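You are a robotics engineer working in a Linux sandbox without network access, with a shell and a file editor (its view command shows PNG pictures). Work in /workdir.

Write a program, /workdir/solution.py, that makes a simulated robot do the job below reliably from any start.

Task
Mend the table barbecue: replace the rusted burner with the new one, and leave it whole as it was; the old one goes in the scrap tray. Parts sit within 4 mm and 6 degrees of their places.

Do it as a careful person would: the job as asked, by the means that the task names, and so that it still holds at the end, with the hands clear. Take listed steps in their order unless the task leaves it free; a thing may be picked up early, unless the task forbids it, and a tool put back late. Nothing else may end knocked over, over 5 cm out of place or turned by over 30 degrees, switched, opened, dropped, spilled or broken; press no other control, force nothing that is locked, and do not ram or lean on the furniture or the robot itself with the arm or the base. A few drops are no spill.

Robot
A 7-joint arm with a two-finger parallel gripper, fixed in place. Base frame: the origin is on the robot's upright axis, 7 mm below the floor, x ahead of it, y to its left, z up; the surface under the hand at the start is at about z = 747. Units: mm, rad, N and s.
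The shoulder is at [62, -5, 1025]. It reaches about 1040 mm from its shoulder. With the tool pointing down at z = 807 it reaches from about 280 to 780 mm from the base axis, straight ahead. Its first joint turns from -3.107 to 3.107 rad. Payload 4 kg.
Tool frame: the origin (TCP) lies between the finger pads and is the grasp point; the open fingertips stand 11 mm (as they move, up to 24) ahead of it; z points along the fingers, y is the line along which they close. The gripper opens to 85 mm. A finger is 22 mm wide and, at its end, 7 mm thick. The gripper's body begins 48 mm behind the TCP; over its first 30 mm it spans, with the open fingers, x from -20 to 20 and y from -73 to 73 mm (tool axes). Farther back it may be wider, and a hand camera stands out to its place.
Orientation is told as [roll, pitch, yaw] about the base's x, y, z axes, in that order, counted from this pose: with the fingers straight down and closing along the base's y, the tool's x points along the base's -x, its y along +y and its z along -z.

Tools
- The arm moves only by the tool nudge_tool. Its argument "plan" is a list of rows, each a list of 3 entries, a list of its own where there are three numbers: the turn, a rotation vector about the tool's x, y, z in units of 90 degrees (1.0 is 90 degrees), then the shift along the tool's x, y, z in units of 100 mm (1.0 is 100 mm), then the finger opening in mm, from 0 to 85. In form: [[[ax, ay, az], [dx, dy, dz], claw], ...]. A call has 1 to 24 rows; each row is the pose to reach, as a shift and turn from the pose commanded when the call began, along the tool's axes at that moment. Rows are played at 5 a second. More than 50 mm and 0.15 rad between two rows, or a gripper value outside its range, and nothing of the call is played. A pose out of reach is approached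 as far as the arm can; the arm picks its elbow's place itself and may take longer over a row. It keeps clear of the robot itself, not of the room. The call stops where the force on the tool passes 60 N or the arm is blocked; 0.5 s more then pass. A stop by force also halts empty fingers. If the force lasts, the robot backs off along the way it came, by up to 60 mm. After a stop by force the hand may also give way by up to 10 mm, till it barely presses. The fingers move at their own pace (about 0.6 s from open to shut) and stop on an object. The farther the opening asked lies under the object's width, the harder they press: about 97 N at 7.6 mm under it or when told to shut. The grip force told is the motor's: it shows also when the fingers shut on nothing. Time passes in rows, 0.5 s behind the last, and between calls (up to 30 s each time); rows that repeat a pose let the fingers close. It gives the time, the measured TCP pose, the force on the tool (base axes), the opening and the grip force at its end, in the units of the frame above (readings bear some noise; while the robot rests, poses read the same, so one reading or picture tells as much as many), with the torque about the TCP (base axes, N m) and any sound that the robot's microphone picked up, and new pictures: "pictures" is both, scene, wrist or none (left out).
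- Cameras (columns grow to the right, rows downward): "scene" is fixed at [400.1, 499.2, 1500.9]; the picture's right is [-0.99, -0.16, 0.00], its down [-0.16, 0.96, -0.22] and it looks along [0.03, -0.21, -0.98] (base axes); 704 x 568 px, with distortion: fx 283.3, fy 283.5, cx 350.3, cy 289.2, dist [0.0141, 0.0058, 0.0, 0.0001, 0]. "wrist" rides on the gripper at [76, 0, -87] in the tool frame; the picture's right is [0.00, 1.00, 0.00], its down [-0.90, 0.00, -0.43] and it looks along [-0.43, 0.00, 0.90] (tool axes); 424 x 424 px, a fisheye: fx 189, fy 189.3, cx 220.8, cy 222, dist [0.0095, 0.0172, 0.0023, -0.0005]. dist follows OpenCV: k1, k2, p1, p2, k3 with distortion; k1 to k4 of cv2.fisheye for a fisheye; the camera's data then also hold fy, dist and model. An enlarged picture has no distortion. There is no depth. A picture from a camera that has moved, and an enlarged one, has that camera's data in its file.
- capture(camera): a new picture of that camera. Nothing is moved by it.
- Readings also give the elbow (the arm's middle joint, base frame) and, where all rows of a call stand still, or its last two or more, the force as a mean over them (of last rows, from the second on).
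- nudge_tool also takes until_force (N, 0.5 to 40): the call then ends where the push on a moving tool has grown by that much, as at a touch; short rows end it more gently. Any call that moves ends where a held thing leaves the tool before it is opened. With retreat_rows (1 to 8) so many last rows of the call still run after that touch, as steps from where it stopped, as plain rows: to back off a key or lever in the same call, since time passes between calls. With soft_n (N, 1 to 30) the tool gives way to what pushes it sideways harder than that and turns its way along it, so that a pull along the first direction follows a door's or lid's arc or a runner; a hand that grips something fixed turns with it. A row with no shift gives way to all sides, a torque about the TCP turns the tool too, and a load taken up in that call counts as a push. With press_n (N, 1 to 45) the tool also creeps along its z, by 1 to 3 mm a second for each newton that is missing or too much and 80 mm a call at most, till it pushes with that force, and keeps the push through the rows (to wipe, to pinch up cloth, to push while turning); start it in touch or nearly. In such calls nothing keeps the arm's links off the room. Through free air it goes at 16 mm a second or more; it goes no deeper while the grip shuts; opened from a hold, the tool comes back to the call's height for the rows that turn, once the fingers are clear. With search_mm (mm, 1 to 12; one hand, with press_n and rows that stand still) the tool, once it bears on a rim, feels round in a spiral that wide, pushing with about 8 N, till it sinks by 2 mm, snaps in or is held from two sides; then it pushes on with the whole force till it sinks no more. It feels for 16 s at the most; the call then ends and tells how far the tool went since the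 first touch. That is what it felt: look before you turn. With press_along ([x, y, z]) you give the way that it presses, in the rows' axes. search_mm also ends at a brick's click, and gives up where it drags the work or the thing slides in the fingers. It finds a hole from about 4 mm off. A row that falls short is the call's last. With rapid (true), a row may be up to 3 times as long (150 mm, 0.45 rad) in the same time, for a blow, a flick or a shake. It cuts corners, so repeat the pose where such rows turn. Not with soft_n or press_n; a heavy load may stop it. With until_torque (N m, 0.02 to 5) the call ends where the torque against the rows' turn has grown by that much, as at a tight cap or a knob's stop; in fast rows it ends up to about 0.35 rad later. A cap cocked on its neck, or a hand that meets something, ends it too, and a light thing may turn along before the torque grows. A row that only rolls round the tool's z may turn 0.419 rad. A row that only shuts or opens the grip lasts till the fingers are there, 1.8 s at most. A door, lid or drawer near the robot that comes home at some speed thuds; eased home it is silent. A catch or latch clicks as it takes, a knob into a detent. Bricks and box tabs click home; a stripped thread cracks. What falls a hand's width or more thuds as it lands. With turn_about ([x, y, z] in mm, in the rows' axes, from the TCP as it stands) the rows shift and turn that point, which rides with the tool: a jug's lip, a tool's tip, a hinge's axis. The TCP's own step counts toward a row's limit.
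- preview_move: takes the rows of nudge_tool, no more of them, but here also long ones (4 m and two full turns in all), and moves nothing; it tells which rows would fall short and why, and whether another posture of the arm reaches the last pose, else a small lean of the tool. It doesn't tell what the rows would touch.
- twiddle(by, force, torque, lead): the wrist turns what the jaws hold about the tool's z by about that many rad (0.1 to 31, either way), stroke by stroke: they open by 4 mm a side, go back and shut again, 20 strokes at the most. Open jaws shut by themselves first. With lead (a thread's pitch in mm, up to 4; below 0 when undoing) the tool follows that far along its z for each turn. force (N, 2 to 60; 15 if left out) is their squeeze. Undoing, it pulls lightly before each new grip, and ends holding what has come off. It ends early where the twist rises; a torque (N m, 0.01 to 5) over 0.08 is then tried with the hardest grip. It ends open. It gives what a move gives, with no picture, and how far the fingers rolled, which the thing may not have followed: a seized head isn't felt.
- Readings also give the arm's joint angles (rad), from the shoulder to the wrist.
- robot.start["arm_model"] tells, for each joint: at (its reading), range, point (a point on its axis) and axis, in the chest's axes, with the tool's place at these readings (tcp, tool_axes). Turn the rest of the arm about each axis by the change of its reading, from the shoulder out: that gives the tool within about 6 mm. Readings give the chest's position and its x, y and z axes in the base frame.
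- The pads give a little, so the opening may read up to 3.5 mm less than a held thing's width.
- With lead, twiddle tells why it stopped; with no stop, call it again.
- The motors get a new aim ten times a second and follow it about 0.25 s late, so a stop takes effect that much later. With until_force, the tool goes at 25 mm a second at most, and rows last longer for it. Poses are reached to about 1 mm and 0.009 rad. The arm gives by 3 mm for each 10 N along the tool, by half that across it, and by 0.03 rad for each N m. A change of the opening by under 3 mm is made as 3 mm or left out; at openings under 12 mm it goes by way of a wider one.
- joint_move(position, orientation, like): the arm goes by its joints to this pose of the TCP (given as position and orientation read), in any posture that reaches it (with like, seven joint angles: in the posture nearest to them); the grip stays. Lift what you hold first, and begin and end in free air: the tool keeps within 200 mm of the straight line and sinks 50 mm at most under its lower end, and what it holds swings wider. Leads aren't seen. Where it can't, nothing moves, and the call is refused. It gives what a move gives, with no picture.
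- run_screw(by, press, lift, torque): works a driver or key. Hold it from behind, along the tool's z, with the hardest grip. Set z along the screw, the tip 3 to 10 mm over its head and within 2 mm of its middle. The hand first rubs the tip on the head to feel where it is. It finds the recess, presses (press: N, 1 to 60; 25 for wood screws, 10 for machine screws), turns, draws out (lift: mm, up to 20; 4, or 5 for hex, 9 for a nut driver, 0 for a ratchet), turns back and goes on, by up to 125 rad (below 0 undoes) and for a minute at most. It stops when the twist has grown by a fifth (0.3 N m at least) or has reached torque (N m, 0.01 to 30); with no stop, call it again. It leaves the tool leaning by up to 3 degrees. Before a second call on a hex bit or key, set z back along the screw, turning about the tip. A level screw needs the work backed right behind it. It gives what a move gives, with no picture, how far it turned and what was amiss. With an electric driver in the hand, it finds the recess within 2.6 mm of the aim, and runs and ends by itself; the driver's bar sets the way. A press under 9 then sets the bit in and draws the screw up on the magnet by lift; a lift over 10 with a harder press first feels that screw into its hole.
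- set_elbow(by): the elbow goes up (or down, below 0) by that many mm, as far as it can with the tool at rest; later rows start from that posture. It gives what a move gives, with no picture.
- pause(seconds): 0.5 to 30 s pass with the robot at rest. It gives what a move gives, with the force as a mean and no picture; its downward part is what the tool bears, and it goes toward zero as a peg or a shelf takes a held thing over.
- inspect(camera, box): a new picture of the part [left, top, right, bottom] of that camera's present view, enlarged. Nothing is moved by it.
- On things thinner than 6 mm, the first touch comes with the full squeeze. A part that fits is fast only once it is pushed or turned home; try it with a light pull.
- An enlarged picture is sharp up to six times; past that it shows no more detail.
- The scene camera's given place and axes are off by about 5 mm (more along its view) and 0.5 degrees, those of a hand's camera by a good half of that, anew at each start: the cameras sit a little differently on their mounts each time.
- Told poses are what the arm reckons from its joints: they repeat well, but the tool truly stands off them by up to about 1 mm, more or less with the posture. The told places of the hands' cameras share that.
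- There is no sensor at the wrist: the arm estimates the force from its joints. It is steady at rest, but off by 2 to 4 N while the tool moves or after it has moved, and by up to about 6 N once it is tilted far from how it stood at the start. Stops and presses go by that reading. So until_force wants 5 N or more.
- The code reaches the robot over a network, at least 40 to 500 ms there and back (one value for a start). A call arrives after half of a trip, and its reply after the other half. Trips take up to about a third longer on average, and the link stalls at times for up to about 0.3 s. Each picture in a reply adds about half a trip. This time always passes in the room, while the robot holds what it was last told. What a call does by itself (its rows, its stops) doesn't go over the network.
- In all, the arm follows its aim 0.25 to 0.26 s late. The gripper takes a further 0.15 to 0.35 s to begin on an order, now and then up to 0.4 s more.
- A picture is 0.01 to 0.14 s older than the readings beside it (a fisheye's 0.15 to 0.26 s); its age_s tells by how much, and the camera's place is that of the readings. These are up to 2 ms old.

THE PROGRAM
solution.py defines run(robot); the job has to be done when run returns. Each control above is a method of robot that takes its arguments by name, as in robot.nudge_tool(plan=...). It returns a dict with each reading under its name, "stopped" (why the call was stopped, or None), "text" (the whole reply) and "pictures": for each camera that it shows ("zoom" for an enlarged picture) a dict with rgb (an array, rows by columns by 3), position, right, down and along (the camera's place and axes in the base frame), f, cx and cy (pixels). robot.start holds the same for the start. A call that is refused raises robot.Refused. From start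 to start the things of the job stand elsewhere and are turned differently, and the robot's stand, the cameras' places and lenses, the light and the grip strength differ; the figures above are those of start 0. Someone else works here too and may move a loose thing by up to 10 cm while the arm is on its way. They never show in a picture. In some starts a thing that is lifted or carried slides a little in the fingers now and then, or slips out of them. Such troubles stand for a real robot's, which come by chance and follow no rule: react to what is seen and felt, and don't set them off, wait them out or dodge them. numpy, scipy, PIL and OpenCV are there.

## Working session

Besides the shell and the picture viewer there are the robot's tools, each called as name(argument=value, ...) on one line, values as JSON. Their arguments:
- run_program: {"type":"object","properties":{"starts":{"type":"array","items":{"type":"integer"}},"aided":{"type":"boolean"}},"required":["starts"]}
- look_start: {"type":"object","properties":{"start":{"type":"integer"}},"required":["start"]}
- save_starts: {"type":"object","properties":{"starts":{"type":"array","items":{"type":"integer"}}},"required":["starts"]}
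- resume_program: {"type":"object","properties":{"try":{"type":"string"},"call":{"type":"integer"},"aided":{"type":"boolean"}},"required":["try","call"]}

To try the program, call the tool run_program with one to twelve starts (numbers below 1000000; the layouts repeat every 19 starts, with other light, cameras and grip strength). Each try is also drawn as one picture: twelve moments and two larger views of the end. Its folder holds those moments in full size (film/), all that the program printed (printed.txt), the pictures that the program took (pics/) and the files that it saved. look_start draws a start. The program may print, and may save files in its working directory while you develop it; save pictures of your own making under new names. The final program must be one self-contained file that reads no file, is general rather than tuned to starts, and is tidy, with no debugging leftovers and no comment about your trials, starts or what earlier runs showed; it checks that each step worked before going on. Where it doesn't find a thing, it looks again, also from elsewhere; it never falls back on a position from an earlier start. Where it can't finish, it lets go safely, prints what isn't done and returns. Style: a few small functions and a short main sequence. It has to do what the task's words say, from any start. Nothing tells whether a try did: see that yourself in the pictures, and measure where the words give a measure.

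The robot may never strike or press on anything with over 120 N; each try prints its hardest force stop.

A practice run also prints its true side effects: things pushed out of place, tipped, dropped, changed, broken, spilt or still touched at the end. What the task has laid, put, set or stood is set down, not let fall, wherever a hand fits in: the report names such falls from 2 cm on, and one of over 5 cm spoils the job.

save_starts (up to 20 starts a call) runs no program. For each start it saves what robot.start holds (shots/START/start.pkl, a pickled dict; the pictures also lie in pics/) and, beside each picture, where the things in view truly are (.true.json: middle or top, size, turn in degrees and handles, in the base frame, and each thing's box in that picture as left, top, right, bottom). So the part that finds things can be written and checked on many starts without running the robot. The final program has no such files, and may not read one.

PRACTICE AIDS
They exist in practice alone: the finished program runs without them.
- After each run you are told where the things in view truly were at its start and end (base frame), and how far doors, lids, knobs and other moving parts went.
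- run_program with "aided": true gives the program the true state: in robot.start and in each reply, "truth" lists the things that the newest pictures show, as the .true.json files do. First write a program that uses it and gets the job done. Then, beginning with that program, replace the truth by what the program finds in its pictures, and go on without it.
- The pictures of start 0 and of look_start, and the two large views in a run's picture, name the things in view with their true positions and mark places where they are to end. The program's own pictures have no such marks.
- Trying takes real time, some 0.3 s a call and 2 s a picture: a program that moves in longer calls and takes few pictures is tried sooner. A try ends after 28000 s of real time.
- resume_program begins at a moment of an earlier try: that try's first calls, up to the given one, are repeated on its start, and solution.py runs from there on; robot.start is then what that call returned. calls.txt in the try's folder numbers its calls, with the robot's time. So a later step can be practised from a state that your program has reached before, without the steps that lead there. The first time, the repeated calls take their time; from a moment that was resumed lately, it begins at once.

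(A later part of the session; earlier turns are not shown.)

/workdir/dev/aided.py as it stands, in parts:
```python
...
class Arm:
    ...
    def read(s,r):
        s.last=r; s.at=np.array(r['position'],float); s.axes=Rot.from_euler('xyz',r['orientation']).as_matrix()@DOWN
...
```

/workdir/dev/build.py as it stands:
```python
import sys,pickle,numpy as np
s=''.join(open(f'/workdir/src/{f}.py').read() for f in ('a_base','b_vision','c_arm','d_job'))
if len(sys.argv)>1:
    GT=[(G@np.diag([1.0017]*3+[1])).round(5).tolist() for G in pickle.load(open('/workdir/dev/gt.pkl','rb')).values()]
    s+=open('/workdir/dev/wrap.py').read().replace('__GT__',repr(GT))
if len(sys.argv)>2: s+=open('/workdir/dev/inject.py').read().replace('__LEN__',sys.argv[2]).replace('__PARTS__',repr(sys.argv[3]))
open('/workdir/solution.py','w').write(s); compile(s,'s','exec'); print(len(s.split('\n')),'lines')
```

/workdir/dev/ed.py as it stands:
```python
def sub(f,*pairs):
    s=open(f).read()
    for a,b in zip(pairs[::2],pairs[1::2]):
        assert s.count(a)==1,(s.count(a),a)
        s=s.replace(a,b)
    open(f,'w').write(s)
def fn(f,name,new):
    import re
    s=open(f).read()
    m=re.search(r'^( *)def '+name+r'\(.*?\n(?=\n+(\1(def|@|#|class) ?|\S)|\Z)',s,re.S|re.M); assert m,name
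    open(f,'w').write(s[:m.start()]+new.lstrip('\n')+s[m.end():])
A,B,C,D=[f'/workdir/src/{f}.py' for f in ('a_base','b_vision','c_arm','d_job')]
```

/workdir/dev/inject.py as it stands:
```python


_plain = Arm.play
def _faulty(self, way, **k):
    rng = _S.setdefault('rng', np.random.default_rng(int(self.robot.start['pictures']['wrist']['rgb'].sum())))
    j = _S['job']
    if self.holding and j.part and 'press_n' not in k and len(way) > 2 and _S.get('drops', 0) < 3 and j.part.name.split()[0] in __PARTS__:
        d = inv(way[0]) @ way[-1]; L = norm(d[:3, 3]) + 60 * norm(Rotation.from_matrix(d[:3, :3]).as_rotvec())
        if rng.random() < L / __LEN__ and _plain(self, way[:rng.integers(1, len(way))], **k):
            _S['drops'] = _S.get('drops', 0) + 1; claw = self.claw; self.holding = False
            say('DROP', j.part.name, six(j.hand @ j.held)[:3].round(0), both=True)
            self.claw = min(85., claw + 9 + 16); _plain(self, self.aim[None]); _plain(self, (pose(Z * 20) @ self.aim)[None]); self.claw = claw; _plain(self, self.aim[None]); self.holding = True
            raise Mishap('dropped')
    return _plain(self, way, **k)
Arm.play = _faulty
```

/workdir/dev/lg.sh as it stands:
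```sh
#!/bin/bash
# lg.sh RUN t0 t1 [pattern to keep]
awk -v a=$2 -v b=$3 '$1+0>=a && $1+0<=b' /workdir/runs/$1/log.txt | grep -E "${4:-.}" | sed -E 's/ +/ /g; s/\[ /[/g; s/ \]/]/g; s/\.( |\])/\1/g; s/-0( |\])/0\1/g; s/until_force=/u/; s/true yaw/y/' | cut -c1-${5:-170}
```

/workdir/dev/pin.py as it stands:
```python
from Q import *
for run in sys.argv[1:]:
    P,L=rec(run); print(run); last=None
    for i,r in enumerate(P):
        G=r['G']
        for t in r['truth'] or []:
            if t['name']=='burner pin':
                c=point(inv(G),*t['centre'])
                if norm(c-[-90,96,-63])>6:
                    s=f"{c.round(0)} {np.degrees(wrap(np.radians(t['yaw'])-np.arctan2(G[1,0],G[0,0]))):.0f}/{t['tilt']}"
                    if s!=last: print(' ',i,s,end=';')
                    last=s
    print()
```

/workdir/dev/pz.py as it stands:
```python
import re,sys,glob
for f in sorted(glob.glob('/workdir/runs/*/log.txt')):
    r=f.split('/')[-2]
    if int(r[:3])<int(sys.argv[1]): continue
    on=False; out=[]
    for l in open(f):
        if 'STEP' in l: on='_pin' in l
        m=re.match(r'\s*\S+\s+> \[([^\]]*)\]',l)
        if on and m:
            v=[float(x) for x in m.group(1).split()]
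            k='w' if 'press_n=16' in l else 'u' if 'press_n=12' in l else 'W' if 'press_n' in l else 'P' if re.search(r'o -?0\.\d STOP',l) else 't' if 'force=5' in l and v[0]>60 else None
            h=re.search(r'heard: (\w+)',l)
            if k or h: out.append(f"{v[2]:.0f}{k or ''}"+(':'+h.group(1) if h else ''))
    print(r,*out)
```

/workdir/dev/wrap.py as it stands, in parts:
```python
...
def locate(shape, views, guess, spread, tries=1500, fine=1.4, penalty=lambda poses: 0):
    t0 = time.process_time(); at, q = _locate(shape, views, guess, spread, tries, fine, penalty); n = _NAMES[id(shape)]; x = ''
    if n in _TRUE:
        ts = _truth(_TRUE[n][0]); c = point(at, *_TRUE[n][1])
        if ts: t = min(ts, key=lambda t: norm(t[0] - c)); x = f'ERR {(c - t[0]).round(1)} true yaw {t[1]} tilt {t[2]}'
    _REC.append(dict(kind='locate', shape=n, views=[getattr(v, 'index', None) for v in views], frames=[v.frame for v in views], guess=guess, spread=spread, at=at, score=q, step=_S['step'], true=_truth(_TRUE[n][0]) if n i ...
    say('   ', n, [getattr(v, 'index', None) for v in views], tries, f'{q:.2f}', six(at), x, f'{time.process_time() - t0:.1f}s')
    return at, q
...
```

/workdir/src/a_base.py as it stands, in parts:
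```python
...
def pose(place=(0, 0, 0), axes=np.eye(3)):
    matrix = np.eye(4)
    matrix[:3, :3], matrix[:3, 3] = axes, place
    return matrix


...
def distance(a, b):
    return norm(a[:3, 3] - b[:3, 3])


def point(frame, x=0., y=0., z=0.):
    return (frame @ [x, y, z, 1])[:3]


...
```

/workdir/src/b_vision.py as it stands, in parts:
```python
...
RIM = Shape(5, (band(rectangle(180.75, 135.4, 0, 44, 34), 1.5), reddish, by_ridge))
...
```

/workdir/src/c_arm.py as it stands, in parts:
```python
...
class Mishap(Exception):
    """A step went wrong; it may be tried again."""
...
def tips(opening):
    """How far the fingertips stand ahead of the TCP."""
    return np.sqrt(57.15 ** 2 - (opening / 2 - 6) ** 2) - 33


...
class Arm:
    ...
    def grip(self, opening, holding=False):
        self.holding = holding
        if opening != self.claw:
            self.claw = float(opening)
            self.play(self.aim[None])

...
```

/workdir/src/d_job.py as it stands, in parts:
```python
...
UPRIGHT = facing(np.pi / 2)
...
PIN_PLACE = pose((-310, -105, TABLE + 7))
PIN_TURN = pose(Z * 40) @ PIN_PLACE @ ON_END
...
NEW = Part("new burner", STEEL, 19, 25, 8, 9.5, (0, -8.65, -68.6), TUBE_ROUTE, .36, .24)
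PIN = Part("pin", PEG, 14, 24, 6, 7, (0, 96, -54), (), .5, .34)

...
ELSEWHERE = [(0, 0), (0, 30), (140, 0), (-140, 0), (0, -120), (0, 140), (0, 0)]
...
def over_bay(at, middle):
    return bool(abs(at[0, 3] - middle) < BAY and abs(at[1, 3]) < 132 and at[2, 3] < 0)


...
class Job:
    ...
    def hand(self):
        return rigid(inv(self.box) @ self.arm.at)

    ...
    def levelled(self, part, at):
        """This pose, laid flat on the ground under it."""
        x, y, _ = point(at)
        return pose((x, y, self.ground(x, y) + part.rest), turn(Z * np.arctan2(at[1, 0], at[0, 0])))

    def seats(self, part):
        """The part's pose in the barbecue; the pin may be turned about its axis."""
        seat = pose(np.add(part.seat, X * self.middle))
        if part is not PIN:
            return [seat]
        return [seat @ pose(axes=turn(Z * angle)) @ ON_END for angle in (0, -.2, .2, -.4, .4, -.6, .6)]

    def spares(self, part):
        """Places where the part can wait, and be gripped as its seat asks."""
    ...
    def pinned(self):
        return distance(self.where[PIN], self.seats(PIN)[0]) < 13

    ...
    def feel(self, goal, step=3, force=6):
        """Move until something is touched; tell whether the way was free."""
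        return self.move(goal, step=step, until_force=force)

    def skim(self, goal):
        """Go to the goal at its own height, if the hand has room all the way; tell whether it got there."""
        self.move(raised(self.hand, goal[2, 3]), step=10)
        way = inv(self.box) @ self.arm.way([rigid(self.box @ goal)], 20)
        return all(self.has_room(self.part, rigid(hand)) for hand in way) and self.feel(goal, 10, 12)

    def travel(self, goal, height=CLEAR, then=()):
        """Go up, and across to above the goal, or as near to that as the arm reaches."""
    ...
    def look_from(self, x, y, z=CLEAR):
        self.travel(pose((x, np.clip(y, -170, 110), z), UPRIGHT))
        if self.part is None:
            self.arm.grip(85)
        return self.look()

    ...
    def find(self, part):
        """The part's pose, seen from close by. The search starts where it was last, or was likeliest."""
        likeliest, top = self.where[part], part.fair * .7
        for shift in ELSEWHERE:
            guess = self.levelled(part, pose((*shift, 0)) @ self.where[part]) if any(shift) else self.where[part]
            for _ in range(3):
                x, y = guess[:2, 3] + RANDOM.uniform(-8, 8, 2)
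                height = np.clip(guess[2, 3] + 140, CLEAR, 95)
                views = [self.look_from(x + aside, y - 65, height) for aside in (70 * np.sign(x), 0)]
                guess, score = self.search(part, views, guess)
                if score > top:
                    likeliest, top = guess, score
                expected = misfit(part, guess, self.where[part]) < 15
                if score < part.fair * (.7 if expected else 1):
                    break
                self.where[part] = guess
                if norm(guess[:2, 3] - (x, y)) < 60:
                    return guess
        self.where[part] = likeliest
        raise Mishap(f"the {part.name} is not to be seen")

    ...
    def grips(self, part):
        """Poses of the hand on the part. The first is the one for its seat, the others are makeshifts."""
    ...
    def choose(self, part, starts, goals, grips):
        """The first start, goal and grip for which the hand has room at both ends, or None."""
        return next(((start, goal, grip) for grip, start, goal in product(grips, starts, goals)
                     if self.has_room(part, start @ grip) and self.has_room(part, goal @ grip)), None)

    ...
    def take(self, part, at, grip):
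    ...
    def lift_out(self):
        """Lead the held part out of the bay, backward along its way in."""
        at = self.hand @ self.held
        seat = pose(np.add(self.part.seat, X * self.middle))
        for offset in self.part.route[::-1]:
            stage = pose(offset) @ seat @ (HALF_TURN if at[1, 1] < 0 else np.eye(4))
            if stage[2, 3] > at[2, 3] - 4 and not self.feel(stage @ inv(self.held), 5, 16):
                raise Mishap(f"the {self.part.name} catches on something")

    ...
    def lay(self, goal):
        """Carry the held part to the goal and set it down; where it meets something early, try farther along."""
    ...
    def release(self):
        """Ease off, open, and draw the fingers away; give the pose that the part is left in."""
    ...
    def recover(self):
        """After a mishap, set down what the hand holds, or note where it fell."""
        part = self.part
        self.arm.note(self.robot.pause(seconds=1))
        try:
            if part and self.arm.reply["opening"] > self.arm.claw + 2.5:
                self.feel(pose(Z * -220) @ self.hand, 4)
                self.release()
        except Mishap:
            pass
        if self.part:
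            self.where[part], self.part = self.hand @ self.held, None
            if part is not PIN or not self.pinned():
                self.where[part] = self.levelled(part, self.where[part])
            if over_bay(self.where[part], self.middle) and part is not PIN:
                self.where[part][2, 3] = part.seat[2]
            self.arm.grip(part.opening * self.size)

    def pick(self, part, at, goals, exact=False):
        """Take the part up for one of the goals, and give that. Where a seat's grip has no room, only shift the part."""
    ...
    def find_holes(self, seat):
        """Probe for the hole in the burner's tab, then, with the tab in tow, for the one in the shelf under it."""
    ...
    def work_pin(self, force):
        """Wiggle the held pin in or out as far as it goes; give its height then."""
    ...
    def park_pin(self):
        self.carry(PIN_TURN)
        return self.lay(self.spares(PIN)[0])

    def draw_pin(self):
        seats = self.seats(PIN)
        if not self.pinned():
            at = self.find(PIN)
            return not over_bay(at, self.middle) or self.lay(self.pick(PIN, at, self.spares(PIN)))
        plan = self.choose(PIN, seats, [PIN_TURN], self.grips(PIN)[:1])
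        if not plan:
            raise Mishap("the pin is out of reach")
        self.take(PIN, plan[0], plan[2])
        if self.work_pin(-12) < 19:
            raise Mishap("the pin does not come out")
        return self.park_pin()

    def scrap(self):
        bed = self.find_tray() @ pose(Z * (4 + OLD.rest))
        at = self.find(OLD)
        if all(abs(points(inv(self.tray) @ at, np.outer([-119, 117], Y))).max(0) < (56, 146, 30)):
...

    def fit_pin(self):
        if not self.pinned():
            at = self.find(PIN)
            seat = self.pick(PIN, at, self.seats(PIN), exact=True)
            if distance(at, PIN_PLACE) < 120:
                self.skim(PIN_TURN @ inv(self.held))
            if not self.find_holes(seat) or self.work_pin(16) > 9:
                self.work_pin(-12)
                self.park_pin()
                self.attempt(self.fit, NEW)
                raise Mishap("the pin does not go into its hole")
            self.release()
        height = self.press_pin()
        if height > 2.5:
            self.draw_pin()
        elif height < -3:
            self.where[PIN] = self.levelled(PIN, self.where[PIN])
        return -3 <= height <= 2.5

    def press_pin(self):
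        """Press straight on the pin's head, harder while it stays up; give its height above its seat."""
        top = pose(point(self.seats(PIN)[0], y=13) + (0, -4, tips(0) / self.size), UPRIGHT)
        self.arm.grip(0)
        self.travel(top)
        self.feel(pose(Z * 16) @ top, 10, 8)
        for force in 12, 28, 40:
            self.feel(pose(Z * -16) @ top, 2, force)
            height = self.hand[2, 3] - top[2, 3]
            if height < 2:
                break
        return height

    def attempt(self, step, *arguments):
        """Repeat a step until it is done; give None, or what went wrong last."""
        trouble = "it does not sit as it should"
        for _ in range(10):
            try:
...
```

View /workdir/runs/039_start87/film.png

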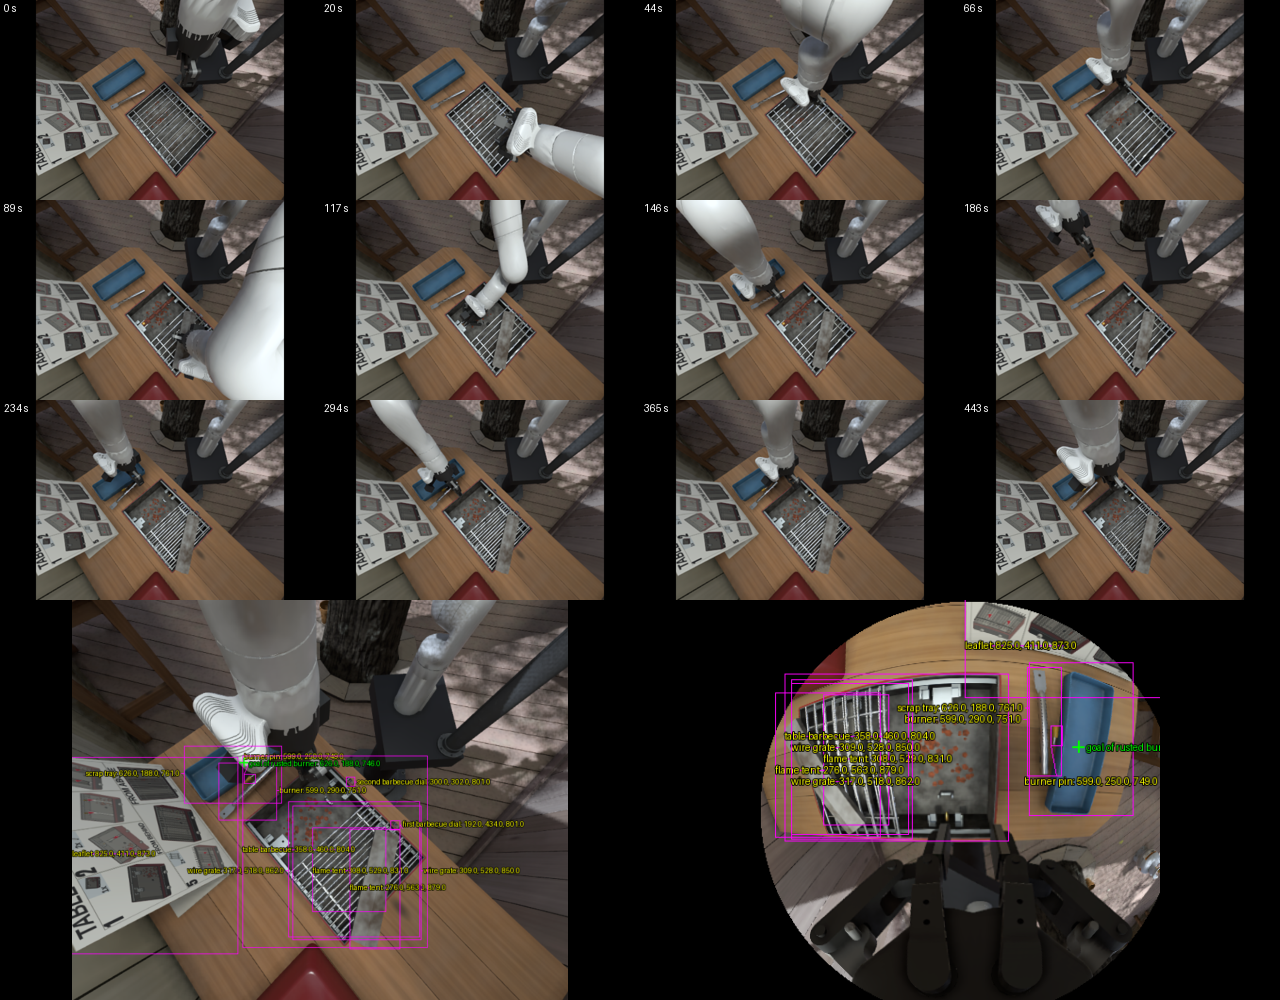

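```bash
cd /workdir && python3 dev/pz.py 39 | cut -c1-420; (cd dev; python3 pin.py 039_start89 039_start93 039_start94); dev/lg.sh 039_start89 245 680 "PEG|STEP|u6|released|heard|o 0\.|o -0\." | awk '!/PEG/ || $6>.3' | cut -c1-130; dev/lg.sh 039_start93 140 166 "PEG|STOP|rele"; dev/lg.sh 039_start94 230 270 "PEG|STOP|u6"
```

```text
039_start86 25u:pop -19t -24t -37w:snap -37w -17P
039_start87 -16u
039_start88 39u:pop -20t -26t -40w:snap -40w -41w -42w -42w -17P
039_start89 35u:pop -18t -18t -18t -21t -22t -23t -32w -33w -10P 49u -19t -24t -33w -34w -10P 48u -20t -24t -25t -34w -39w:snap -39w -15P
039_start90 30u:pop -22t -34t -40w:snap -40w -18P
039_start91 41u:pop -20t -26t -38w:snap -38w -17P
039_start92 43u:pop -19t -27t -38w:snap -38w -17P
039_start93 23u:pop -21t -29t -39w:snap -40w -17P
039_start94 46u:pop -19t -22t -22t -23t -22t -22t -22t -22t -22t -22t -31t -38w:snap -38w -16P
039_start89
  13 [ 90.  96. -63.] -0/0;  30 [-308.  -95. -122.] -179/90;  32 [-252.  -23. -122.] 170/90;  36 [ 88.  97. -34.] -23/3;  37 [-308. -101. -122.] 179/90;  39 [ 90.  96. -33.] -20/2;  40 [-308. -100. -122.] 180/90;  42 [ 90.  96. -33.] -9/1;  43 [ 90.  96. -63.] -9/0;
039_start93
  16 [ 90.  97. -63.] -0/0;  17 [-306.  -71. -121.] 125/90;  41 [ 89.  98. -33.] 54/0;  42 [ 90.  97. -63.] 50/1;
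039_start94
  13 [ 90.  96. -63.] 0/0;  30 [-309.  -95. -122.] 179/90;  32 [-353. -193. -122.] 83/90;  36 [-308.  -96. -122.] -180/90;  38 [ 92.  94. -34.] 12/3;  39 [ 90.  96. -63.] 12/0;
 248.5 STEP fit_pin 1
 258.1 PEG [30, 31] 3000 0.62 [-309.8 -103.7 -123.9 0.3 -0.7 -178.8] ERR [-2 0.6 -1.9] y -179.1 tilt 90 0.3s
 258.1 PEG [30, 31] 1500 0.62 [-309.8 -103.7 -121.6 0 0 -178.7] ERR [-2.1 0.6 0.5] y -179.1 tilt 90 0.1s
 284.1 STEP fit_pin 2
 299.1 PEG [32, 33] 20000 0.56 [-255.9 -29.4 -121.6 0 0 169.7] ERR [-2.3 2.7 0.5] y 169.9 tilt 90 0.2s
 299.1 PEG [32, 33] 1500 0.56 [-256 -29.4 -121.6 0 0 169.6] ERR [-2.3 2.7 0.5] y 169.9 tilt 90 0.1s
 303.7 PEG [34, 35] 3000 0.67 [-256.3 -32 -122.7 0 0.6 170.3] ERR [-2.8 0.2 -0.7] y 169.9 tilt 90 0.2s
 303.7 PEG [34, 35] 1500 0.67 [-256.3 -32 -121.6 0 0 170.2] ERR [-2.8 0.1 0.5] y 169.9 tilt 90 0.1s
 373.2 released
 374.4 > [90 61.8 -25.6 44.9 0.3 0] F [0 -2 2] M [0.1 0 0] o 0.0 
 377.0 > [89.9 61.6 128.8 45.1 0.3 0] F [1 -2 2] M [0.2 0 0.2] o 0.0 
 382.3 > [98.8 57.4 128.7 0.1 -0.3 -0.1] F [1 -1 1] M [0.2 0.1 0.1] o 0.0 
 384.9 > [91.2 84.5 63.9 -0.1 0.5 0] F [1 0 1] M [0.1 0 0.1] o 0.0 
 387.8 > [90.5 92.1 0.4 -0.2 -0.1 0] F [2 -2 2] M [0.4 0.2 0.1] o 0.0 u8 
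 390.8 > [89.9 92.6 -9.5 0.3 0.1 -0.1] F [1 -2 1] M [0.2 0.1 0] o 0.0 STOP u12 
 393.6 > [89.1 95.3 -10.4 1 0.1 -0.1] F [2 -5 24] M [0.4 0 -0.1] o 0.0 u28 SHORT [1.121, 1.079, -0.021, 0.705, 0.023, 1.34, -0.262
 394.4 > [89.1 95.3 -10.4 1 0.1 -0.1] F [2 -5 24] M [0.4 0 -0.1] o 0.0 u40 SHORT [1.121, 1.079, -0.021, 0.705, 0.023, 1.34, -0.262
 436.3 released
 436.3 STEP fit_pin 3
 451.9 PEG [37, 38] 3000 0.68 [-312.7 -109.1 -121.5 0.2 0.7 179.4] ERR [-5 0.6 0.5] y 178.9 tilt 90 0.2s
 451.9 PEG [37, 38] 1500 0.68 [-312.7 -109.1 -121.6 0 0 179.6] ERR [-5 0.6 0.5] y 178.9 tilt 90 0.1s
 511.2 released
 512.8 > [89.3 63.5 -26.8 45 -0.4 -0.6] F [1 -3 1] M [0.2 0.1 0.2] o 0.0 
 514.6 > [89.3 62.5 129.8 45 -0.4 -0.6] F [1 -1 2] M [0 0 0.1] o 0.0 
 520.0 > [98.6 56.8 130.4 0.1 0 0] F [1 -1 0] M [0.2 0.1 0.1] o 0.0 
 521.9 > [92 85.5 61.3 0 0 0] F [2 -1 1] M [0.2 0.3 -0.1] o 0.0 
 525.0 > [90.1 91.8 0.3 0 0 0] F [0 -2 1] M [0.4 -0.1 0] o 0.0 u8 
 528.0 > [89.6 93.4 -9.7 0.3 0.1 0] F [1 -1 0] M [0.2 0 0] o 0.0 STOP u12 
 530.8 > [89.2 94.5 -10.8 0.9 0.4 0.1] F [1 -2 24] M [0.1 -0.1 0] o 0.0 u28 SHORT [1.121, 1.075, -0.012, 0.712, 0.007, 1.337, -0.2
 531.6 > [89.2 94.5 -10.8 0.9 0.4 0.1] F [1 -2 24] M [0.1 -0.1 0] o 0.0 u40 SHORT [1.121, 1.075, -0.012, 0.712, 0.007, 1.337, -0.2
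 573.6 released
 573.6 STEP fit_pin 4
 588.1 PEG [40, 41] 3000 0.69 [-313.1 -108.8 -123 0.1 0.4 179] ERR [-4.6 0 -0.9] y 179.9 tilt 90 0.2s
 588.1 PEG [40, 41] 1500 0.69 [-313.1 -108.8 -121.6 0 0 178.9] ERR [-4.6 0 0.5] y 179.9 tilt 90 0.1s
 645.1 > [89.7 75.6 -38.7 45.8 0 -0.2] F [1 -2 16] M [0.2 0.1 0.1] o 12.9 press_n=16 heard: snap 
 654.1 released
 655.4 > [90.3 61.5 -32.7 45.1 -0.2 -0.2] F [1 -1 0] M [0.3 0.1 0] o 0.0 
 657.2 > [90.4 62.2 130.4 44.8 -0.1 -0.1] F [0 -1 1] M [0.2 -0.1 0] o 0.0 
 662.5 > [99.1 56.8 130.2 0.1 -0.2 0] F [1 -2 -1] M [0.3 0.1 -0.1] o 0.0 
 664.3 > [91.8 85.2 62.2 -0.3 0.3 -0.1] F [0 -2 0] M [0.3 -0.1 -0.1] o 0.0 
 667.2 > [89.7 92.3 0 -0.3 0.3 -0.1] F [0 0 1] M [0.1 0 0.1] o 0.0 u8 
 670.6 > [89.3 92.5 -14.9 0.3 -0.1 -0.1] F [0 0 0] M [0.1 0.1 0] o 0.0 STOP u12 
 670.6 STEP fit flame tent 1
 673.5 > [-167.1 -59.8 95.8 0.2 -0.1 -0.2] F [1 -2 2] M [0.3 0 0] o 0.0 
 149.5 > [-309.5 -123.1 -74.2 37.8 -31 74.8] F [-1 -1 1] M [-0.1 -0.1 0] o 4.9 STOP u12 stopped in row 13: the held thing left the tool; the commanded pose is now the mea
 149.5 STOP stopped in row 13: the held thing left the tool; the command
 164.7 PEG [17, 18] 3000 0.01 [-351.8 -106.5 -122.1 0.1 0 84.2] ERR [-37.3 -36 -0.8] y 124.7 tilt 90 0.2s
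 164.7 PEG [17, 18] 20000 0.68 [-314.4 -76 -121.9 0.1 0.2 125.4] ERR [-1.5 0.7 -0.7] y 124.7 tilt 90 0.2s
 164.7 PEG [17, 18] 1500 0.68 [-314.5 -76 -121.6 0 0 125.4] ERR [-1.6 0.6 -0.3] y 124.7 tilt 90 0.1s
 242.1 PEG [30, 31] 3000 0.76 [-308.7 -104.3 -124.8 -0.1 0.7 179.7] ERR [0.4 -0.1 -2.4] y 179.2 tilt 90 0.2s
 242.1 PEG [30, 31] 1500 0.74 [-309.2 -104.3 -121.6 0 0 179.8] ERR [-0.1 -0.1 0.8] y 179.2 tilt 90 0.1s
```

```bash
cd /workdir && grep -h "until_force=16" runs/03[3489]_*/log.txt | sed -E 's/.*F \[([^]]*)\].*/\1/' | awk '{f=int(sqrt($1*$1+$2*$2+$3*$3)); h[f]++} END{for(i=0;i<20;i++) if(h[i]) printf "%d:%d ",i,h[i]}'; echo; cd dev && cat > _e.py <<'EOF'
from ed import *
import re
s=open(D).read(); s=re.sub(r'    def pinned\(.*?\n\n','',s,count=1,flags=re.S); open(D,'w').write(s)
fn(D,'press_pin','''
    def press_pin(self):
        """Press straight on the pin, harder while it stays up. Give its height above its seat, or None if it isn't there."""
        head = point(self.seats(PIN)[0], y=13)
        if norm((point(self.where[PIN]) - head)[:2]) > 25:
            return None
        top = pose(head + (0, -4, tips(0) / self.size), UPRIGHT)
        self.arm.grip(0)
        self.travel(top)
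        self.feel(pose(Z * 16) @ top, 10, 8)
        for force in 12, 26, 40:
            self.feel(pose(Z * (-3 - force)) @ top, 2, force)
            height = self.hand[2, 3] - top[2, 3]
            if height < 2:
                break
        return height if height > -4 else None
''')
fn(D,'draw_pin','''
    def draw_pin(self):
        if self.press_pin() is not None:
            return self.pull_pin()
        at = self.find(PIN)
        return not over_bay(at, self.middle) or self.lay(self.pick(PIN, at, self.spares(PIN)))

    def pull_pin(self):
        plan = self.choose(PIN, self.seats(PIN), [PIN_TURN], self.grips(PIN)[:1])
        if not plan:
            raise Mishap("the pin is out of reach")
        self.take(PIN, plan[0], plan[2])
        if self.work_pin(-12) < 19:
            raise Mishap("the pin does not come out")
        return self.park_pin()
''')
fn(D,'fit_pin','''
    def fit_pin(self):
        height = self.press_pin()
        if height is None:
            self.insert_pin()
        elif height > 2.5:
            self.pull_pin()
        return height is not None and height <= 2.5

    def insert_pin(self):
        at = self.find(PIN)
        seat = self.pick(PIN, at, self.seats(PIN), exact=True)
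        if distance(at, PIN_PLACE) < 120:
            self.skim(PIN_TURN @ inv(self.held))
        if not self.find_holes(seat) or self.work_pin(16) > 9:
            self.work_pin(-12)
            self.park_pin()
            self.attempt(self.fit, NEW)
            raise Mishap("the pin does not go into its hole")
        self.release()
''')
sub(D,'''            self.where[part], self.part = self.hand @ self.held, None
            if part is not PIN or not self.pinned():
                self.where[part] = self.levelled(part, self.where[part])
''','''            self.where[part], self.part = self.levelled(part, self.hand @ self.held), None
''',
'''            if stage[2, 3] > at[2, 3] - 4 and not self.feel(stage @ inv(self.held), 5, 16):
                raise''','''            free = stage[2, 3] < at[2, 3] - 4 or self.feel(stage @ inv(self.held), 5, 14)
            if not free or norm(self.arm.reply["contact_force"]) > 11:
                raise''',
'(), .5, .34)','(), .5, .45)',
'''        likeliest, top = self.where[part], part.fair * .7
        for shift in ELSEWHERE:
            guess = self.levelled(part, pose((*shift, 0)) @ self.where[part]) if any(shift) else self.where[part]
''','''        likeliest, top = self.where[part], part.fair * .7
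        for shift in ELSEWHERE:
            guess = pose((*shift, 0)) @ self.where[part]
            if any(shift) or part is PIN:
                guess = self.levelled(part, guess)
''')
fn(D,'attempt','''
    def check_box(self):
        """Find the barbecue anew, in case it has been shoved."""
        self.box, _ = locate(RIM, [self.look_from(0, -20, 150).in_base], self.box, [40, 40, 0, 0, 0, .2], 8000)

    def attempt(self, step, *arguments):
        """Repeat a step until it is done; give None, or what went wrong last."""
        trouble = "it does not sit as it should"
        for count in range(1, 13):
            try:
                if count % 4 == 0 and self.where:
                    self.check_box()
                if step(*arguments):
                    return None
            except (Mishap, self.robot.Refused) as mishap:
                trouble = str(mishap)
                self.recover()
        return trouble
''')
sub(D,'''        self.box, _ = locate(RIM, [self.look_from(0, -20, 150).in_base], self.box, [40, 40, 0, 0, 0, .2], 8000)
''','''        shift, _ = locate(RIM, [self.look_from(0, -20, 150)], np.eye(4), [40, 40, 0, 0, 0, .2], 8000)
        self.box = self.box @ shift
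''')
EOF
python3 _e.py && cd .. && python3 dev/build.py dev; grep -n "pinned" src/d_job.py
```

```text
0:3 1:42 2:97 3:37 4:23 5:12 6:6 7:2 8:3 9:1 10:2 15:2 
1140 lines
```

run_program(starts=[87,89,95,96,97,98,99,100], aided=true)

```text
start 87: the program ran to its end; ended at 762 s after 382 calls; force stops 0; side effects: tg firebox was pushed out of place; picture: runs/040_start87/film.png
truly, at the start (base frame, mm): burner middle [575.0, 317.0, 751.0], turned -64.0 degrees; flame tent middle [293.0, 546.0, 831.0], turned -51.0 degrees; flame tent middle [401.0, 414.0, 831.0], turned -51.0 degrees; wire grate middle [293.0, 546.0, 850.0], turned -51.0 degrees; wire grate middle [401.0, 414.0, 850.0], turned -51.0 degrees; scrap top [626.0, 188.0, 746.0], turned -55.0 degrees; second barbecue dial middle [285.0, 319.0, 801.0], turned to 0.0 degrees (shut 0.0, open 90.0); table barbecue middle [343.0, 476.0, 804.0], turned -51.0 degrees; first barbecue dial middle [177.0, 450.0, 801.0], turned to 0.0 degrees (shut 0.0, open 90.0)
truly, at the end (base frame, mm): burner middle [610.0, 226.0, 751.0], turned -63.0 degrees; flame tent middle [449.0, 446.0, 831.0], turned -76.0 degrees; flame tent middle [444.0, 444.0, 879.0], turned -43.0 degrees; wire grate middle [449.0, 447.0, 850.0], turned -76.0 degrees; wire grate middle [453.0, 433.0, 862.0], turned -76.0 degrees; burner pin middle [317.0, 627.0, 749.0], turned 105.0 degrees; rusted burner middle [483.0, 280.0, 800.0], turned -76.0 degrees; scrap top [637.0, 160.0, 746.0], turned -63.0 degrees; second barbecue dial middle [344.0, 245.0, 801.0], turned to 0.0 degrees (shut 0.0, open 90.0); table barbecue middle [464.0, 362.0, 804.0], turned -76.0 degrees; scrap tray middle [637.0, 160.0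, 761.0], turned -63.0 degrees; first barbecue dial middle [303.0, 410.0, 801.0], turned to 0.0 degrees (shut 0.0, open 90.0); leaflet middle [825.0, 411.0, 873.0], turned -52.0 degrees
truly, parts that move: second barbecue dial turns from 0 (shut) to 90 (open) degrees: 0 at the start, 0 to 0 on the way, 0 at the end; first barbecue dial turns from 0 (shut) to 90 (open) degrees: 0 at the start, 0 to 0 on the way, 0 at the end
105 MISHAP draw_pin : the arm did not get there
136 MISHAP draw_pin : the part slipped out
176 MISHAP draw_pin : something is in the way to the pin
222 MISHAP draw_pin : the part slipped out
260 MISHAP draw_pin : something is in the way to the pin
399 draw_pin x 8
429 MISHAP scrap : the fingers missed the rusted burner
605 MISHAP scrap : something is in the way to the rusted burner
631 MISHAP scrap : the fingers missed the rusted burner
724 MISHAP scrap : something is in the way to the rusted burner
750 MISHAP scrap : the fingers missed the rusted burner
756 scrap x 12
Stopped, as the fingers missed the rusted burner. Not done: put the rusted burner in the scrap tray; fit the new burner; pin the burner; put the flame tent back; put the grate back
762 END grate[ 95  61 -16]-25/0 grate[109  55  -3]-25/0 tent[ 96  60 -36]-25/0 tent[94 55 15]8/0 burner[ 382   45 -120]-12/0 burner[253 -23 -68]-25/0 tray[ 454   23 -109]-12/0

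start 89: the program ran to its end; ended at 764 s after 363 calls; force stops 0; side effects: none; picture: runs/040_start89/film.png
truly, at the start (base frame, mm): burner middle [444.0, 475.0, 747.0], turned 139.0 degrees; flame tent middle [168.0, 656.0, 825.0], turned -40.0 degrees; flame tent middle [296.0, 548.0, 825.0], turned -40.0 degrees; wire grate middle [168.0, 656.0, 843.0], turned -40.0 degrees; wire grate middle [296.0, 548.0, 843.0], turned -40.0 degrees; scrap top [524.0, 349.0, 742.0], turned -39.0 degrees; second barbecue dial middle [202.0, 435.0, 795.0], turned to -0.0 degrees (shut 0.0, open 90.0); scrap tray middle [524.0, 349.0, 756.0], turned -39.0 degrees; table barbecue middle [229.0, 598.0, 798.0], turned -40.0 degrees
truly, at the end (base frame, mm): flame tent middle [169.0, 655.0, 825.0], turned -40.0 degrees; flame tent middle [295.0, 547.0, 825.0], turned -40.0 degrees; wire grate middle [168.0, 655.0, 843.0], turned -40.0 degrees; wire grate middle [296.0, 548.0, 843.0], turned -41.0 degrees; rusted burner middle [526.0, 352.0, 751.0], turned -39.0 degrees; scrap top [524.0, 349.0, 742.0], turned -39.0 degrees; table barbecue middle [229.0, 597.0, 798.0], turned -40.0 degrees; scrap tray middle [524.0, 349.0, 756.0], turned -39.0 degrees; leaflet middle [636.0, 654.0, 875.0], turned -47.0 degrees
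truly, parts that move: second barbecue dial turns from 0 (shut) to 90 (open) degrees: -0 at the start, -0 to -0 on the way, 0 at the end; first barbecue dial turns from 0 (shut) to 90 (open) degrees: -0 at the start, -0 to -0 on the way, 0 at the end
292 MISHAP fit_pin : the fingers missed the pin
686 fit_pin x 7
764 END grate[ 90   0 -16]-1/0 tent[ 90  -2 -35]-0/0 burner[ 90  -9 -68]-0/0 burner[ 414   -3 -115]1/0 tray[ 414   -7 -109]1/0

start 95: the program ran to its end; ended at 497 s after 251 calls; force stops 0; side effects: none; picture: runs/040_start95/film.png
truly, at the start (base frame, mm): burner middle [415.0, 409.0, 756.0], turned -42.0 degrees; flame tent middle [196.0, 589.0, 833.0], turned -45.0 degrees; flame tent middle [312.0, 473.0, 833.0], turned -45.0 degrees; wire grate middle [196.0, 589.0, 851.0], turned -45.0 degrees; wire grate middle [312.0, 473.0, 851.0], turned -45.0 degrees; scrap top [517.0, 252.0, 751.0], turned -33.0 degrees; second barbecue dial middle [209.0, 370.0, 803.0], turned to 0.0 degrees (shut 0.0, open 90.0); table barbecue middle [250.0, 527.0, 806.0], turned -45.0 degrees; scrap tray middle [517.0, 252.0, 764.0], turned -33.0 degrees; first barbecue dial middle [93.0, 486.0, 803.0], turned to 0.0 degrees (shut 0.0, open 90.0)
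truly, at the end (base frame, mm): flame tent middle [196.0, 588.0, 833.0], turned -45.0 degrees; flame tent middle [312.0, 471.0, 833.0], turned -45.0 degrees; wire grate middle [196.0, 588.0, 851.0], turned -45.0 degrees; wire grate middle [312.0, 472.0, 851.0], turned -45.0 degrees; rusted burner middle [516.0, 249.0, 760.0], turned -33.0 degrees; scrap top [517.0, 252.0, 751.0], turned -33.0 degrees; second barbecue dial middle [209.0, 369.0, 803.0], turned to 0.0 degrees (shut 0.0, open 90.0); table barbecue middle [250.0, 526.0, 806.0], turned -45.0 degrees; first barbecue dial middle [93.0, 486.0, 803.0], turned to 0.0 degrees (shut 0.0, open 90.0); scrap tray middle [517.0, 252.0, 764.0], turned -33.0 degrees; leaflet middle [689.0, 586.0, 876.0], turned -46.0 degrees
truly, parts that move: second barbecue dial turns from 0 (shut) to 90 (open) degrees: 0 at the start, 0 to 0 on the way, 0 at the end; first barbecue dial turns from 0 (shut) to 90 (open) degrees: 0 at the start, 0 to 0 on the way, 0 at the end
107 MISHAP draw_pin : the arm did not get there
165 draw_pin x 2
262 MISHAP fit new burner : the new burner needs a new grip
314 fit new burner x 3
406 fit_pin x 2
497 END grate[ 90   0 -15]0/0 tent[ 91  -1 -35]0/0 burner[ 89  -9 -69]0/0 burner[ 419  -15 -115]12/0 tray[ 418  -12 -110]12/0

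start 96: the program ran to its end; ended at 650 s after 311 calls; force stops 0; side effects: none; picture: runs/040_start96/film.png
truly, at the start (base frame, mm): burner middle [206.0, 633.0, 805.0], turned -46.0 degrees; burner middle [477.0, 389.0, 754.0], turned -49.0 degrees; flame tent middle [212.0, 639.0, 838.0], turned -46.0 degrees; flame tent middle [338.0, 511.0, 838.0], turned -46.0 degrees; wire grate middle [212.0, 639.0, 858.0], turned -46.0 degrees; wire grate middle [338.0, 511.0, 858.0], turned -46.0 degrees; scrap top [554.0, 273.0, 748.0], turned -41.0 degrees; scrap tray middle [554.0, 273.0, 763.0], turned -41.0 degrees; second barbecue dial middle [225.0, 400.0, 806.0], turned to 0.0 degrees (shut 0.0, open 90.0)
truly, at the end (base frame, mm): burner middle [206.0, 633.0, 805.0], turned -46.0 degrees; flame tent middle [212.0, 639.0, 838.0], turned -46.0 degrees; flame tent middle [338.0, 510.0, 838.0], turned -46.0 degrees; wire grate middle [212.0, 639.0, 858.0], turned -46.0 degrees; wire grate middle [339.0, 510.0, 858.0], turned -45.0 degrees; rusted burner middle [557.0, 274.0, 758.0], turned -41.0 degrees; scrap top [554.0, 273.0, 748.0], turned -41.0 degrees; second barbecue dial middle [225.0, 400.0, 806.0], turned to 0.0 degrees (shut 0.0, open 90.0); table barbecue middle [271.0, 570.0, 809.0], turned -46.0 degrees; first barbecue dial middle [99.0, 528.0, 806.0], turned to 0.0 degrees (shut 0.0, open 90.0); scrap tray middle [554.0, 273.0, 763.0], turned -41.0 degrees; leaflet middle [746.0, 555.0, 887.0], turned -44.0 degrees
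truly, parts that move: second barbecue dial turns from 0 (shut) to 90 (open) degrees: 0 at the start, 0 to 0 on the way, 0 at the end; first barbecue dial turns from 0 (shut) to 90 (open) degrees: 0 at the start, 0 to 0 on the way, 0 at the end
320 MISHAP fit_pin : the part slipped out
371 MISHAP fit_pin : the pin needs a new grip
427 MISHAP fit_pin : the part slipped out
530 fit_pin x 5
644 fit grate x 3
650 END grate[ 91   0 -15]0/0 tent[ 90   0 -35]-0/0 burner[ 90  -9 -68]-0/0 burner[ 412   -9 -115]4/0 tray[ 411  -12 -110]4/0

start 97: the program ran to its end; ended at 536 s after 276 calls; force stops 0; side effects: none; picture: runs/040_start97/film.png
truly, at the start (base frame, mm): burner middle [318.0, 449.0, 745.0], turned 137.0 degrees; flame tent middle [60.0, 625.0, 823.0], turned -42.0 degrees; flame tent middle [185.0, 513.0, 823.0], turned -42.0 degrees; wire grate middle [60.0, 625.0, 842.0], turned -42.0 degrees; wire grate middle [185.0, 513.0, 842.0], turned -42.0 degrees; scrap top [395.0, 316.0, 740.0], turned -52.0 degrees; second barbecue dial middle [87.0, 403.0, 793.0], turned to 0.0 degrees (shut 0.0, open 90.0); table barbecue middle [119.0, 565.0, 796.0], turned -42.0 degrees; first barbecue dial middle [-38.0, 515.0, 793.0], turned to 0.0 degrees (shut 0.0, open 90.0); scrap tray middle [395.0, 316.0, 753.0], turned -52.0 degrees
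truly, at the end (base frame, mm): burner middle [55.0, 619.0, 792.0], turned -42.0 degrees; flame tent middle [60.0, 625.0, 823.0], turned -42.0 degrees; flame tent middle [185.0, 511.0, 823.0], turned -42.0 degrees; wire grate middle [60.0, 625.0, 842.0], turned -42.0 degrees; wire grate middle [186.0, 513.0, 842.0], turned -42.0 degrees; rusted burner middle [395.0, 314.0, 749.0], turned -52.0 degrees; scrap top [395.0, 316.0, 740.0], turned -52.0 degrees; second barbecue dial middle [87.0, 403.0, 793.0], turned to 0.0 degrees (shut 0.0, open 90.0); table barbecue middle [119.0, 565.0, 796.0], turned -42.0 degrees; first barbecue dial middle [-38.0, 515.0, 793.0], turned to 0.0 degrees (shut 0.0, open 90.0); scrap tray middle [395.0, 316.0, 753.0], turned -52.0 degrees; leaflet middle [572.0, 605.0, 876.0], turned -45.0 degrees
truly, parts that move: second barbecue dial turns from 0 (shut) to 90 (open) degrees: 0 at the start, 0 to 0 on the way, 0 at the end; first barbecue dial turns from 0 (shut) to 90 (open) degrees: 0 at the start, 0 to 0 on the way, 0 at the end
58 MISHAP take_off grate : the part slipped out
89 take_off grate x 2
272 MISHAP fit new burner : the new burner needs a new grip
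347 fit new burner x 3
450 fit_pin x 2
536 END grate[ 91   1 -15]-0/0 tent[ 91  -1 -36]-0/0 burner[ 91  -9 -69]-0/0 burner[ 399   -8 -115]-10/0 tray[ 398   -7 -110]-10/0

start 98: the program ran to its end; ended at 479 s after 239 calls; force stops 0; side effects: none; picture: runs/040_start98/film.png
truly, at the start (base frame, mm): burner middle [495.0, 405.0, 754.0], turned 129.0 degrees; flame tent middle [241.0, 642.0, 839.0], turned -49.0 degrees; flame tent middle [361.0, 506.0, 839.0], turned -49.0 degrees; wire grate middle [241.0, 642.0, 859.0], turned -49.0 degrees; wire grate middle [361.0, 506.0, 859.0], turned -49.0 degrees; scrap top [562.0, 267.0, 748.0], turned -39.0 degrees; first barbecue dial middle [121.0, 536.0, 806.0], turned to 0.0 degrees (shut 0.0, open 90.0); second barbecue dial middle [241.0, 400.0, 806.0], turned to 0.0 degrees (shut 0.0, open 90.0); table barbecue middle [296.0, 570.0, 809.0], turned -49.0 degrees
truly, at the end (base frame, mm): flame tent middle [241.0, 642.0, 839.0], turned -49.0 degrees; flame tent middle [360.0, 505.0, 839.0], turned -49.0 degrees; wire grate middle [241.0, 642.0, 859.0], turned -49.0 degrees; wire grate middle [361.0, 507.0, 859.0], turned -49.0 degrees; rusted burner middle [564.0, 270.0, 758.0], turned -38.0 degrees; scrap top [562.0, 267.0, 748.0], turned -39.0 degrees; second barbecue dial middle [241.0, 400.0, 806.0], turned to 0.0 degrees (shut 0.0, open 90.0); table barbecue middle [296.0, 570.0, 809.0], turned -49.0 degrees; first barbecue dial middle [121.0, 536.0, 806.0], turned to 0.0 degrees (shut 0.0, open 90.0); scrap tray middle [562.0, 267.0, 762.0], turned -39.0 degrees; leaflet middle [760.0, 524.0, 879.0], turned -42.0 degrees
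truly, parts that move: first barbecue dial turns from 0 (shut) to 90 (open) degrees: 0 at the start, 0 to 0 on the way, 0 at the end; second barbecue dial turns from 0 (shut) to 90 (open) degrees: 0 at the start, 0 to 0 on the way, 0 at the end
107 MISHAP draw_pin : the arm did not get there
164 draw_pin x 2
390 fit_pin x 2
479 END grate[ 89   1 -15]-0/0 tent[ 90  -1 -35]-0/0 burner[ 90  -9 -69]1/0 burner[ 398   -4 -115]11/0 tray[ 399   -7 -111]10/0

start 99: the program ran to its end; ended at 448 s after 262 calls; force stops 0; side effects: none; picture: runs/040_start99/film.png
truly, at the start (base frame, mm): burner middle [550.0, 337.0, 755.0], turned 136.0 degrees; flame tent middle [281.0, 565.0, 835.0], turned -45.0 degrees; flame tent middle [401.0, 445.0, 835.0], turned -45.0 degrees; wire grate middle [281.0, 565.0, 854.0], turned -45.0 degrees; wire grate middle [401.0, 445.0, 854.0], turned -45.0 degrees; scrap top [622.0, 216.0, 750.0], turned -26.0 degrees; first barbecue dial middle [175.0, 459.0, 805.0], turned to 0.0 degrees (shut 0.0, open 90.0); second barbecue dial middle [295.0, 339.0, 805.0], turned to 0.0 degrees (shut 0.0, open 90.0); table barbecue middle [337.0, 501.0, 808.0], turned -45.0 degrees
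truly, at the end (base frame, mm): burner middle [275.0, 560.0, 804.0], turned -45.0 degrees; flame tent middle [281.0, 565.0, 835.0], turned -45.0 degrees; flame tent middle [401.0, 446.0, 835.0], turned -45.0 degrees; wire grate middle [281.0, 565.0, 854.0], turned -45.0 degrees; wire grate middle [402.0, 443.0, 854.0], turned -45.0 degrees; rusted burner middle [620.0, 215.0, 759.0], turned -25.0 degrees; scrap top [622.0, 216.0, 750.0], turned -26.0 degrees; second barbecue dial middle [295.0, 339.0, 805.0], turned to 0.0 degrees (shut 0.0, open 90.0); table barbecue middle [337.0, 501.0, 808.0], turned -45.0 degrees; first barbecue dial middle [175.0, 459.0, 805.0], turned to 0.0 degrees (shut 0.0, open 90.0); scrap tray middle [622.0, 216.0, 764.0], turned -26.0 degrees; leaflet middle [779.0, 513.0, 882.0], turned -45.0 degrees
truly, parts that move: first barbecue dial turns from 0 (shut) to 90 (open) degrees: 0 at the start, 0 to 0 on the way, 0 at the end; second barbecue dial turns from 0 (shut) to 90 (open) degrees: 0 at the start, 0 to 0 on the way, 0 at the end
97 MISHAP draw_pin : the arm did not get there
148 draw_pin x 2
349 fit_pin x 2
447 END grate[ 92  -1 -15]0/0 tent[ 89   1 -35]0/0 burner[ 90  -8 -68]0/0 burner[ 424   -8 -115]20/0 tray[ 424   -5 -110]19/0

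start 100: the program ran to its end; ended at 518 s after 237 calls; force stops 0; side effects: none; picture: runs/040_start100/film.png
truly, at the start (base frame, mm): burner middle [365.0, 325.0, 759.0], turned -56.0 degrees; flame tent middle [163.0, 611.0, 843.0], turned -52.0 degrees; flame tent middle [274.0, 472.0, 843.0], turned -52.0 degrees; wire grate middle [163.0, 611.0, 862.0], turned -52.0 degrees; wire grate middle [274.0, 472.0, 862.0], turned -52.0 degrees; scrap top [495.0, 244.0, 754.0], turned -42.0 degrees; first barbecue dial middle [40.0, 514.0, 811.0], turned to 0.0 degrees (shut 0.0, open 90.0); second barbecue dial middle [151.0, 375.0, 811.0], turned to 0.0 degrees (shut 0.0, open 90.0); table barbecue middle [214.0, 538.0, 814.0], turned -52.0 degrees
truly, at the end (base frame, mm): flame tent middle [163.0, 611.0, 843.0], turned -52.0 degrees; flame tent middle [274.0, 471.0, 843.0], turned -52.0 degrees; wire grate middle [163.0, 611.0, 862.0], turned -52.0 degrees; wire grate middle [274.0, 472.0, 862.0], turned -52.0 degrees; rusted burner middle [492.0, 240.0, 763.0], turned -43.0 degrees; scrap top [495.0, 244.0, 754.0], turned -42.0 degrees; second barbecue dial middle [150.0, 374.0, 811.0], turned to 0.0 degrees (shut 0.0, open 90.0); table barbecue middle [214.0, 538.0, 814.0], turned -52.0 degrees; first barbecue dial middle [40.0, 514.0, 811.0], turned to 0.0 degrees (shut 0.0, open 90.0); scrap tray middle [495.0, 244.0, 768.0], turned -42.0 degrees; leaflet middle [678.0, 498.0, 888.0], turned -58.0 degrees
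truly, parts that move: first barbecue dial turns from 0 (shut) to 90 (open) degrees: 0 at the start, 0 to 0 on the way, 0 at the end; second barbecue dial turns from 0 (shut) to 90 (open) degrees: 0 at the start, 0 to 0 on the way, 0 at the end
120 MISHAP draw_pin : the arm did not get there
180 draw_pin x 2
415 fit_pin x 2
517 END grate[ 90   0 -16]-0/0 tent[ 91   0 -35]-0/0 burner[ 91 -10 -68]-0/0 burner[ 410   27 -116]9/0 tray[ 408   32 -111]10/0
```

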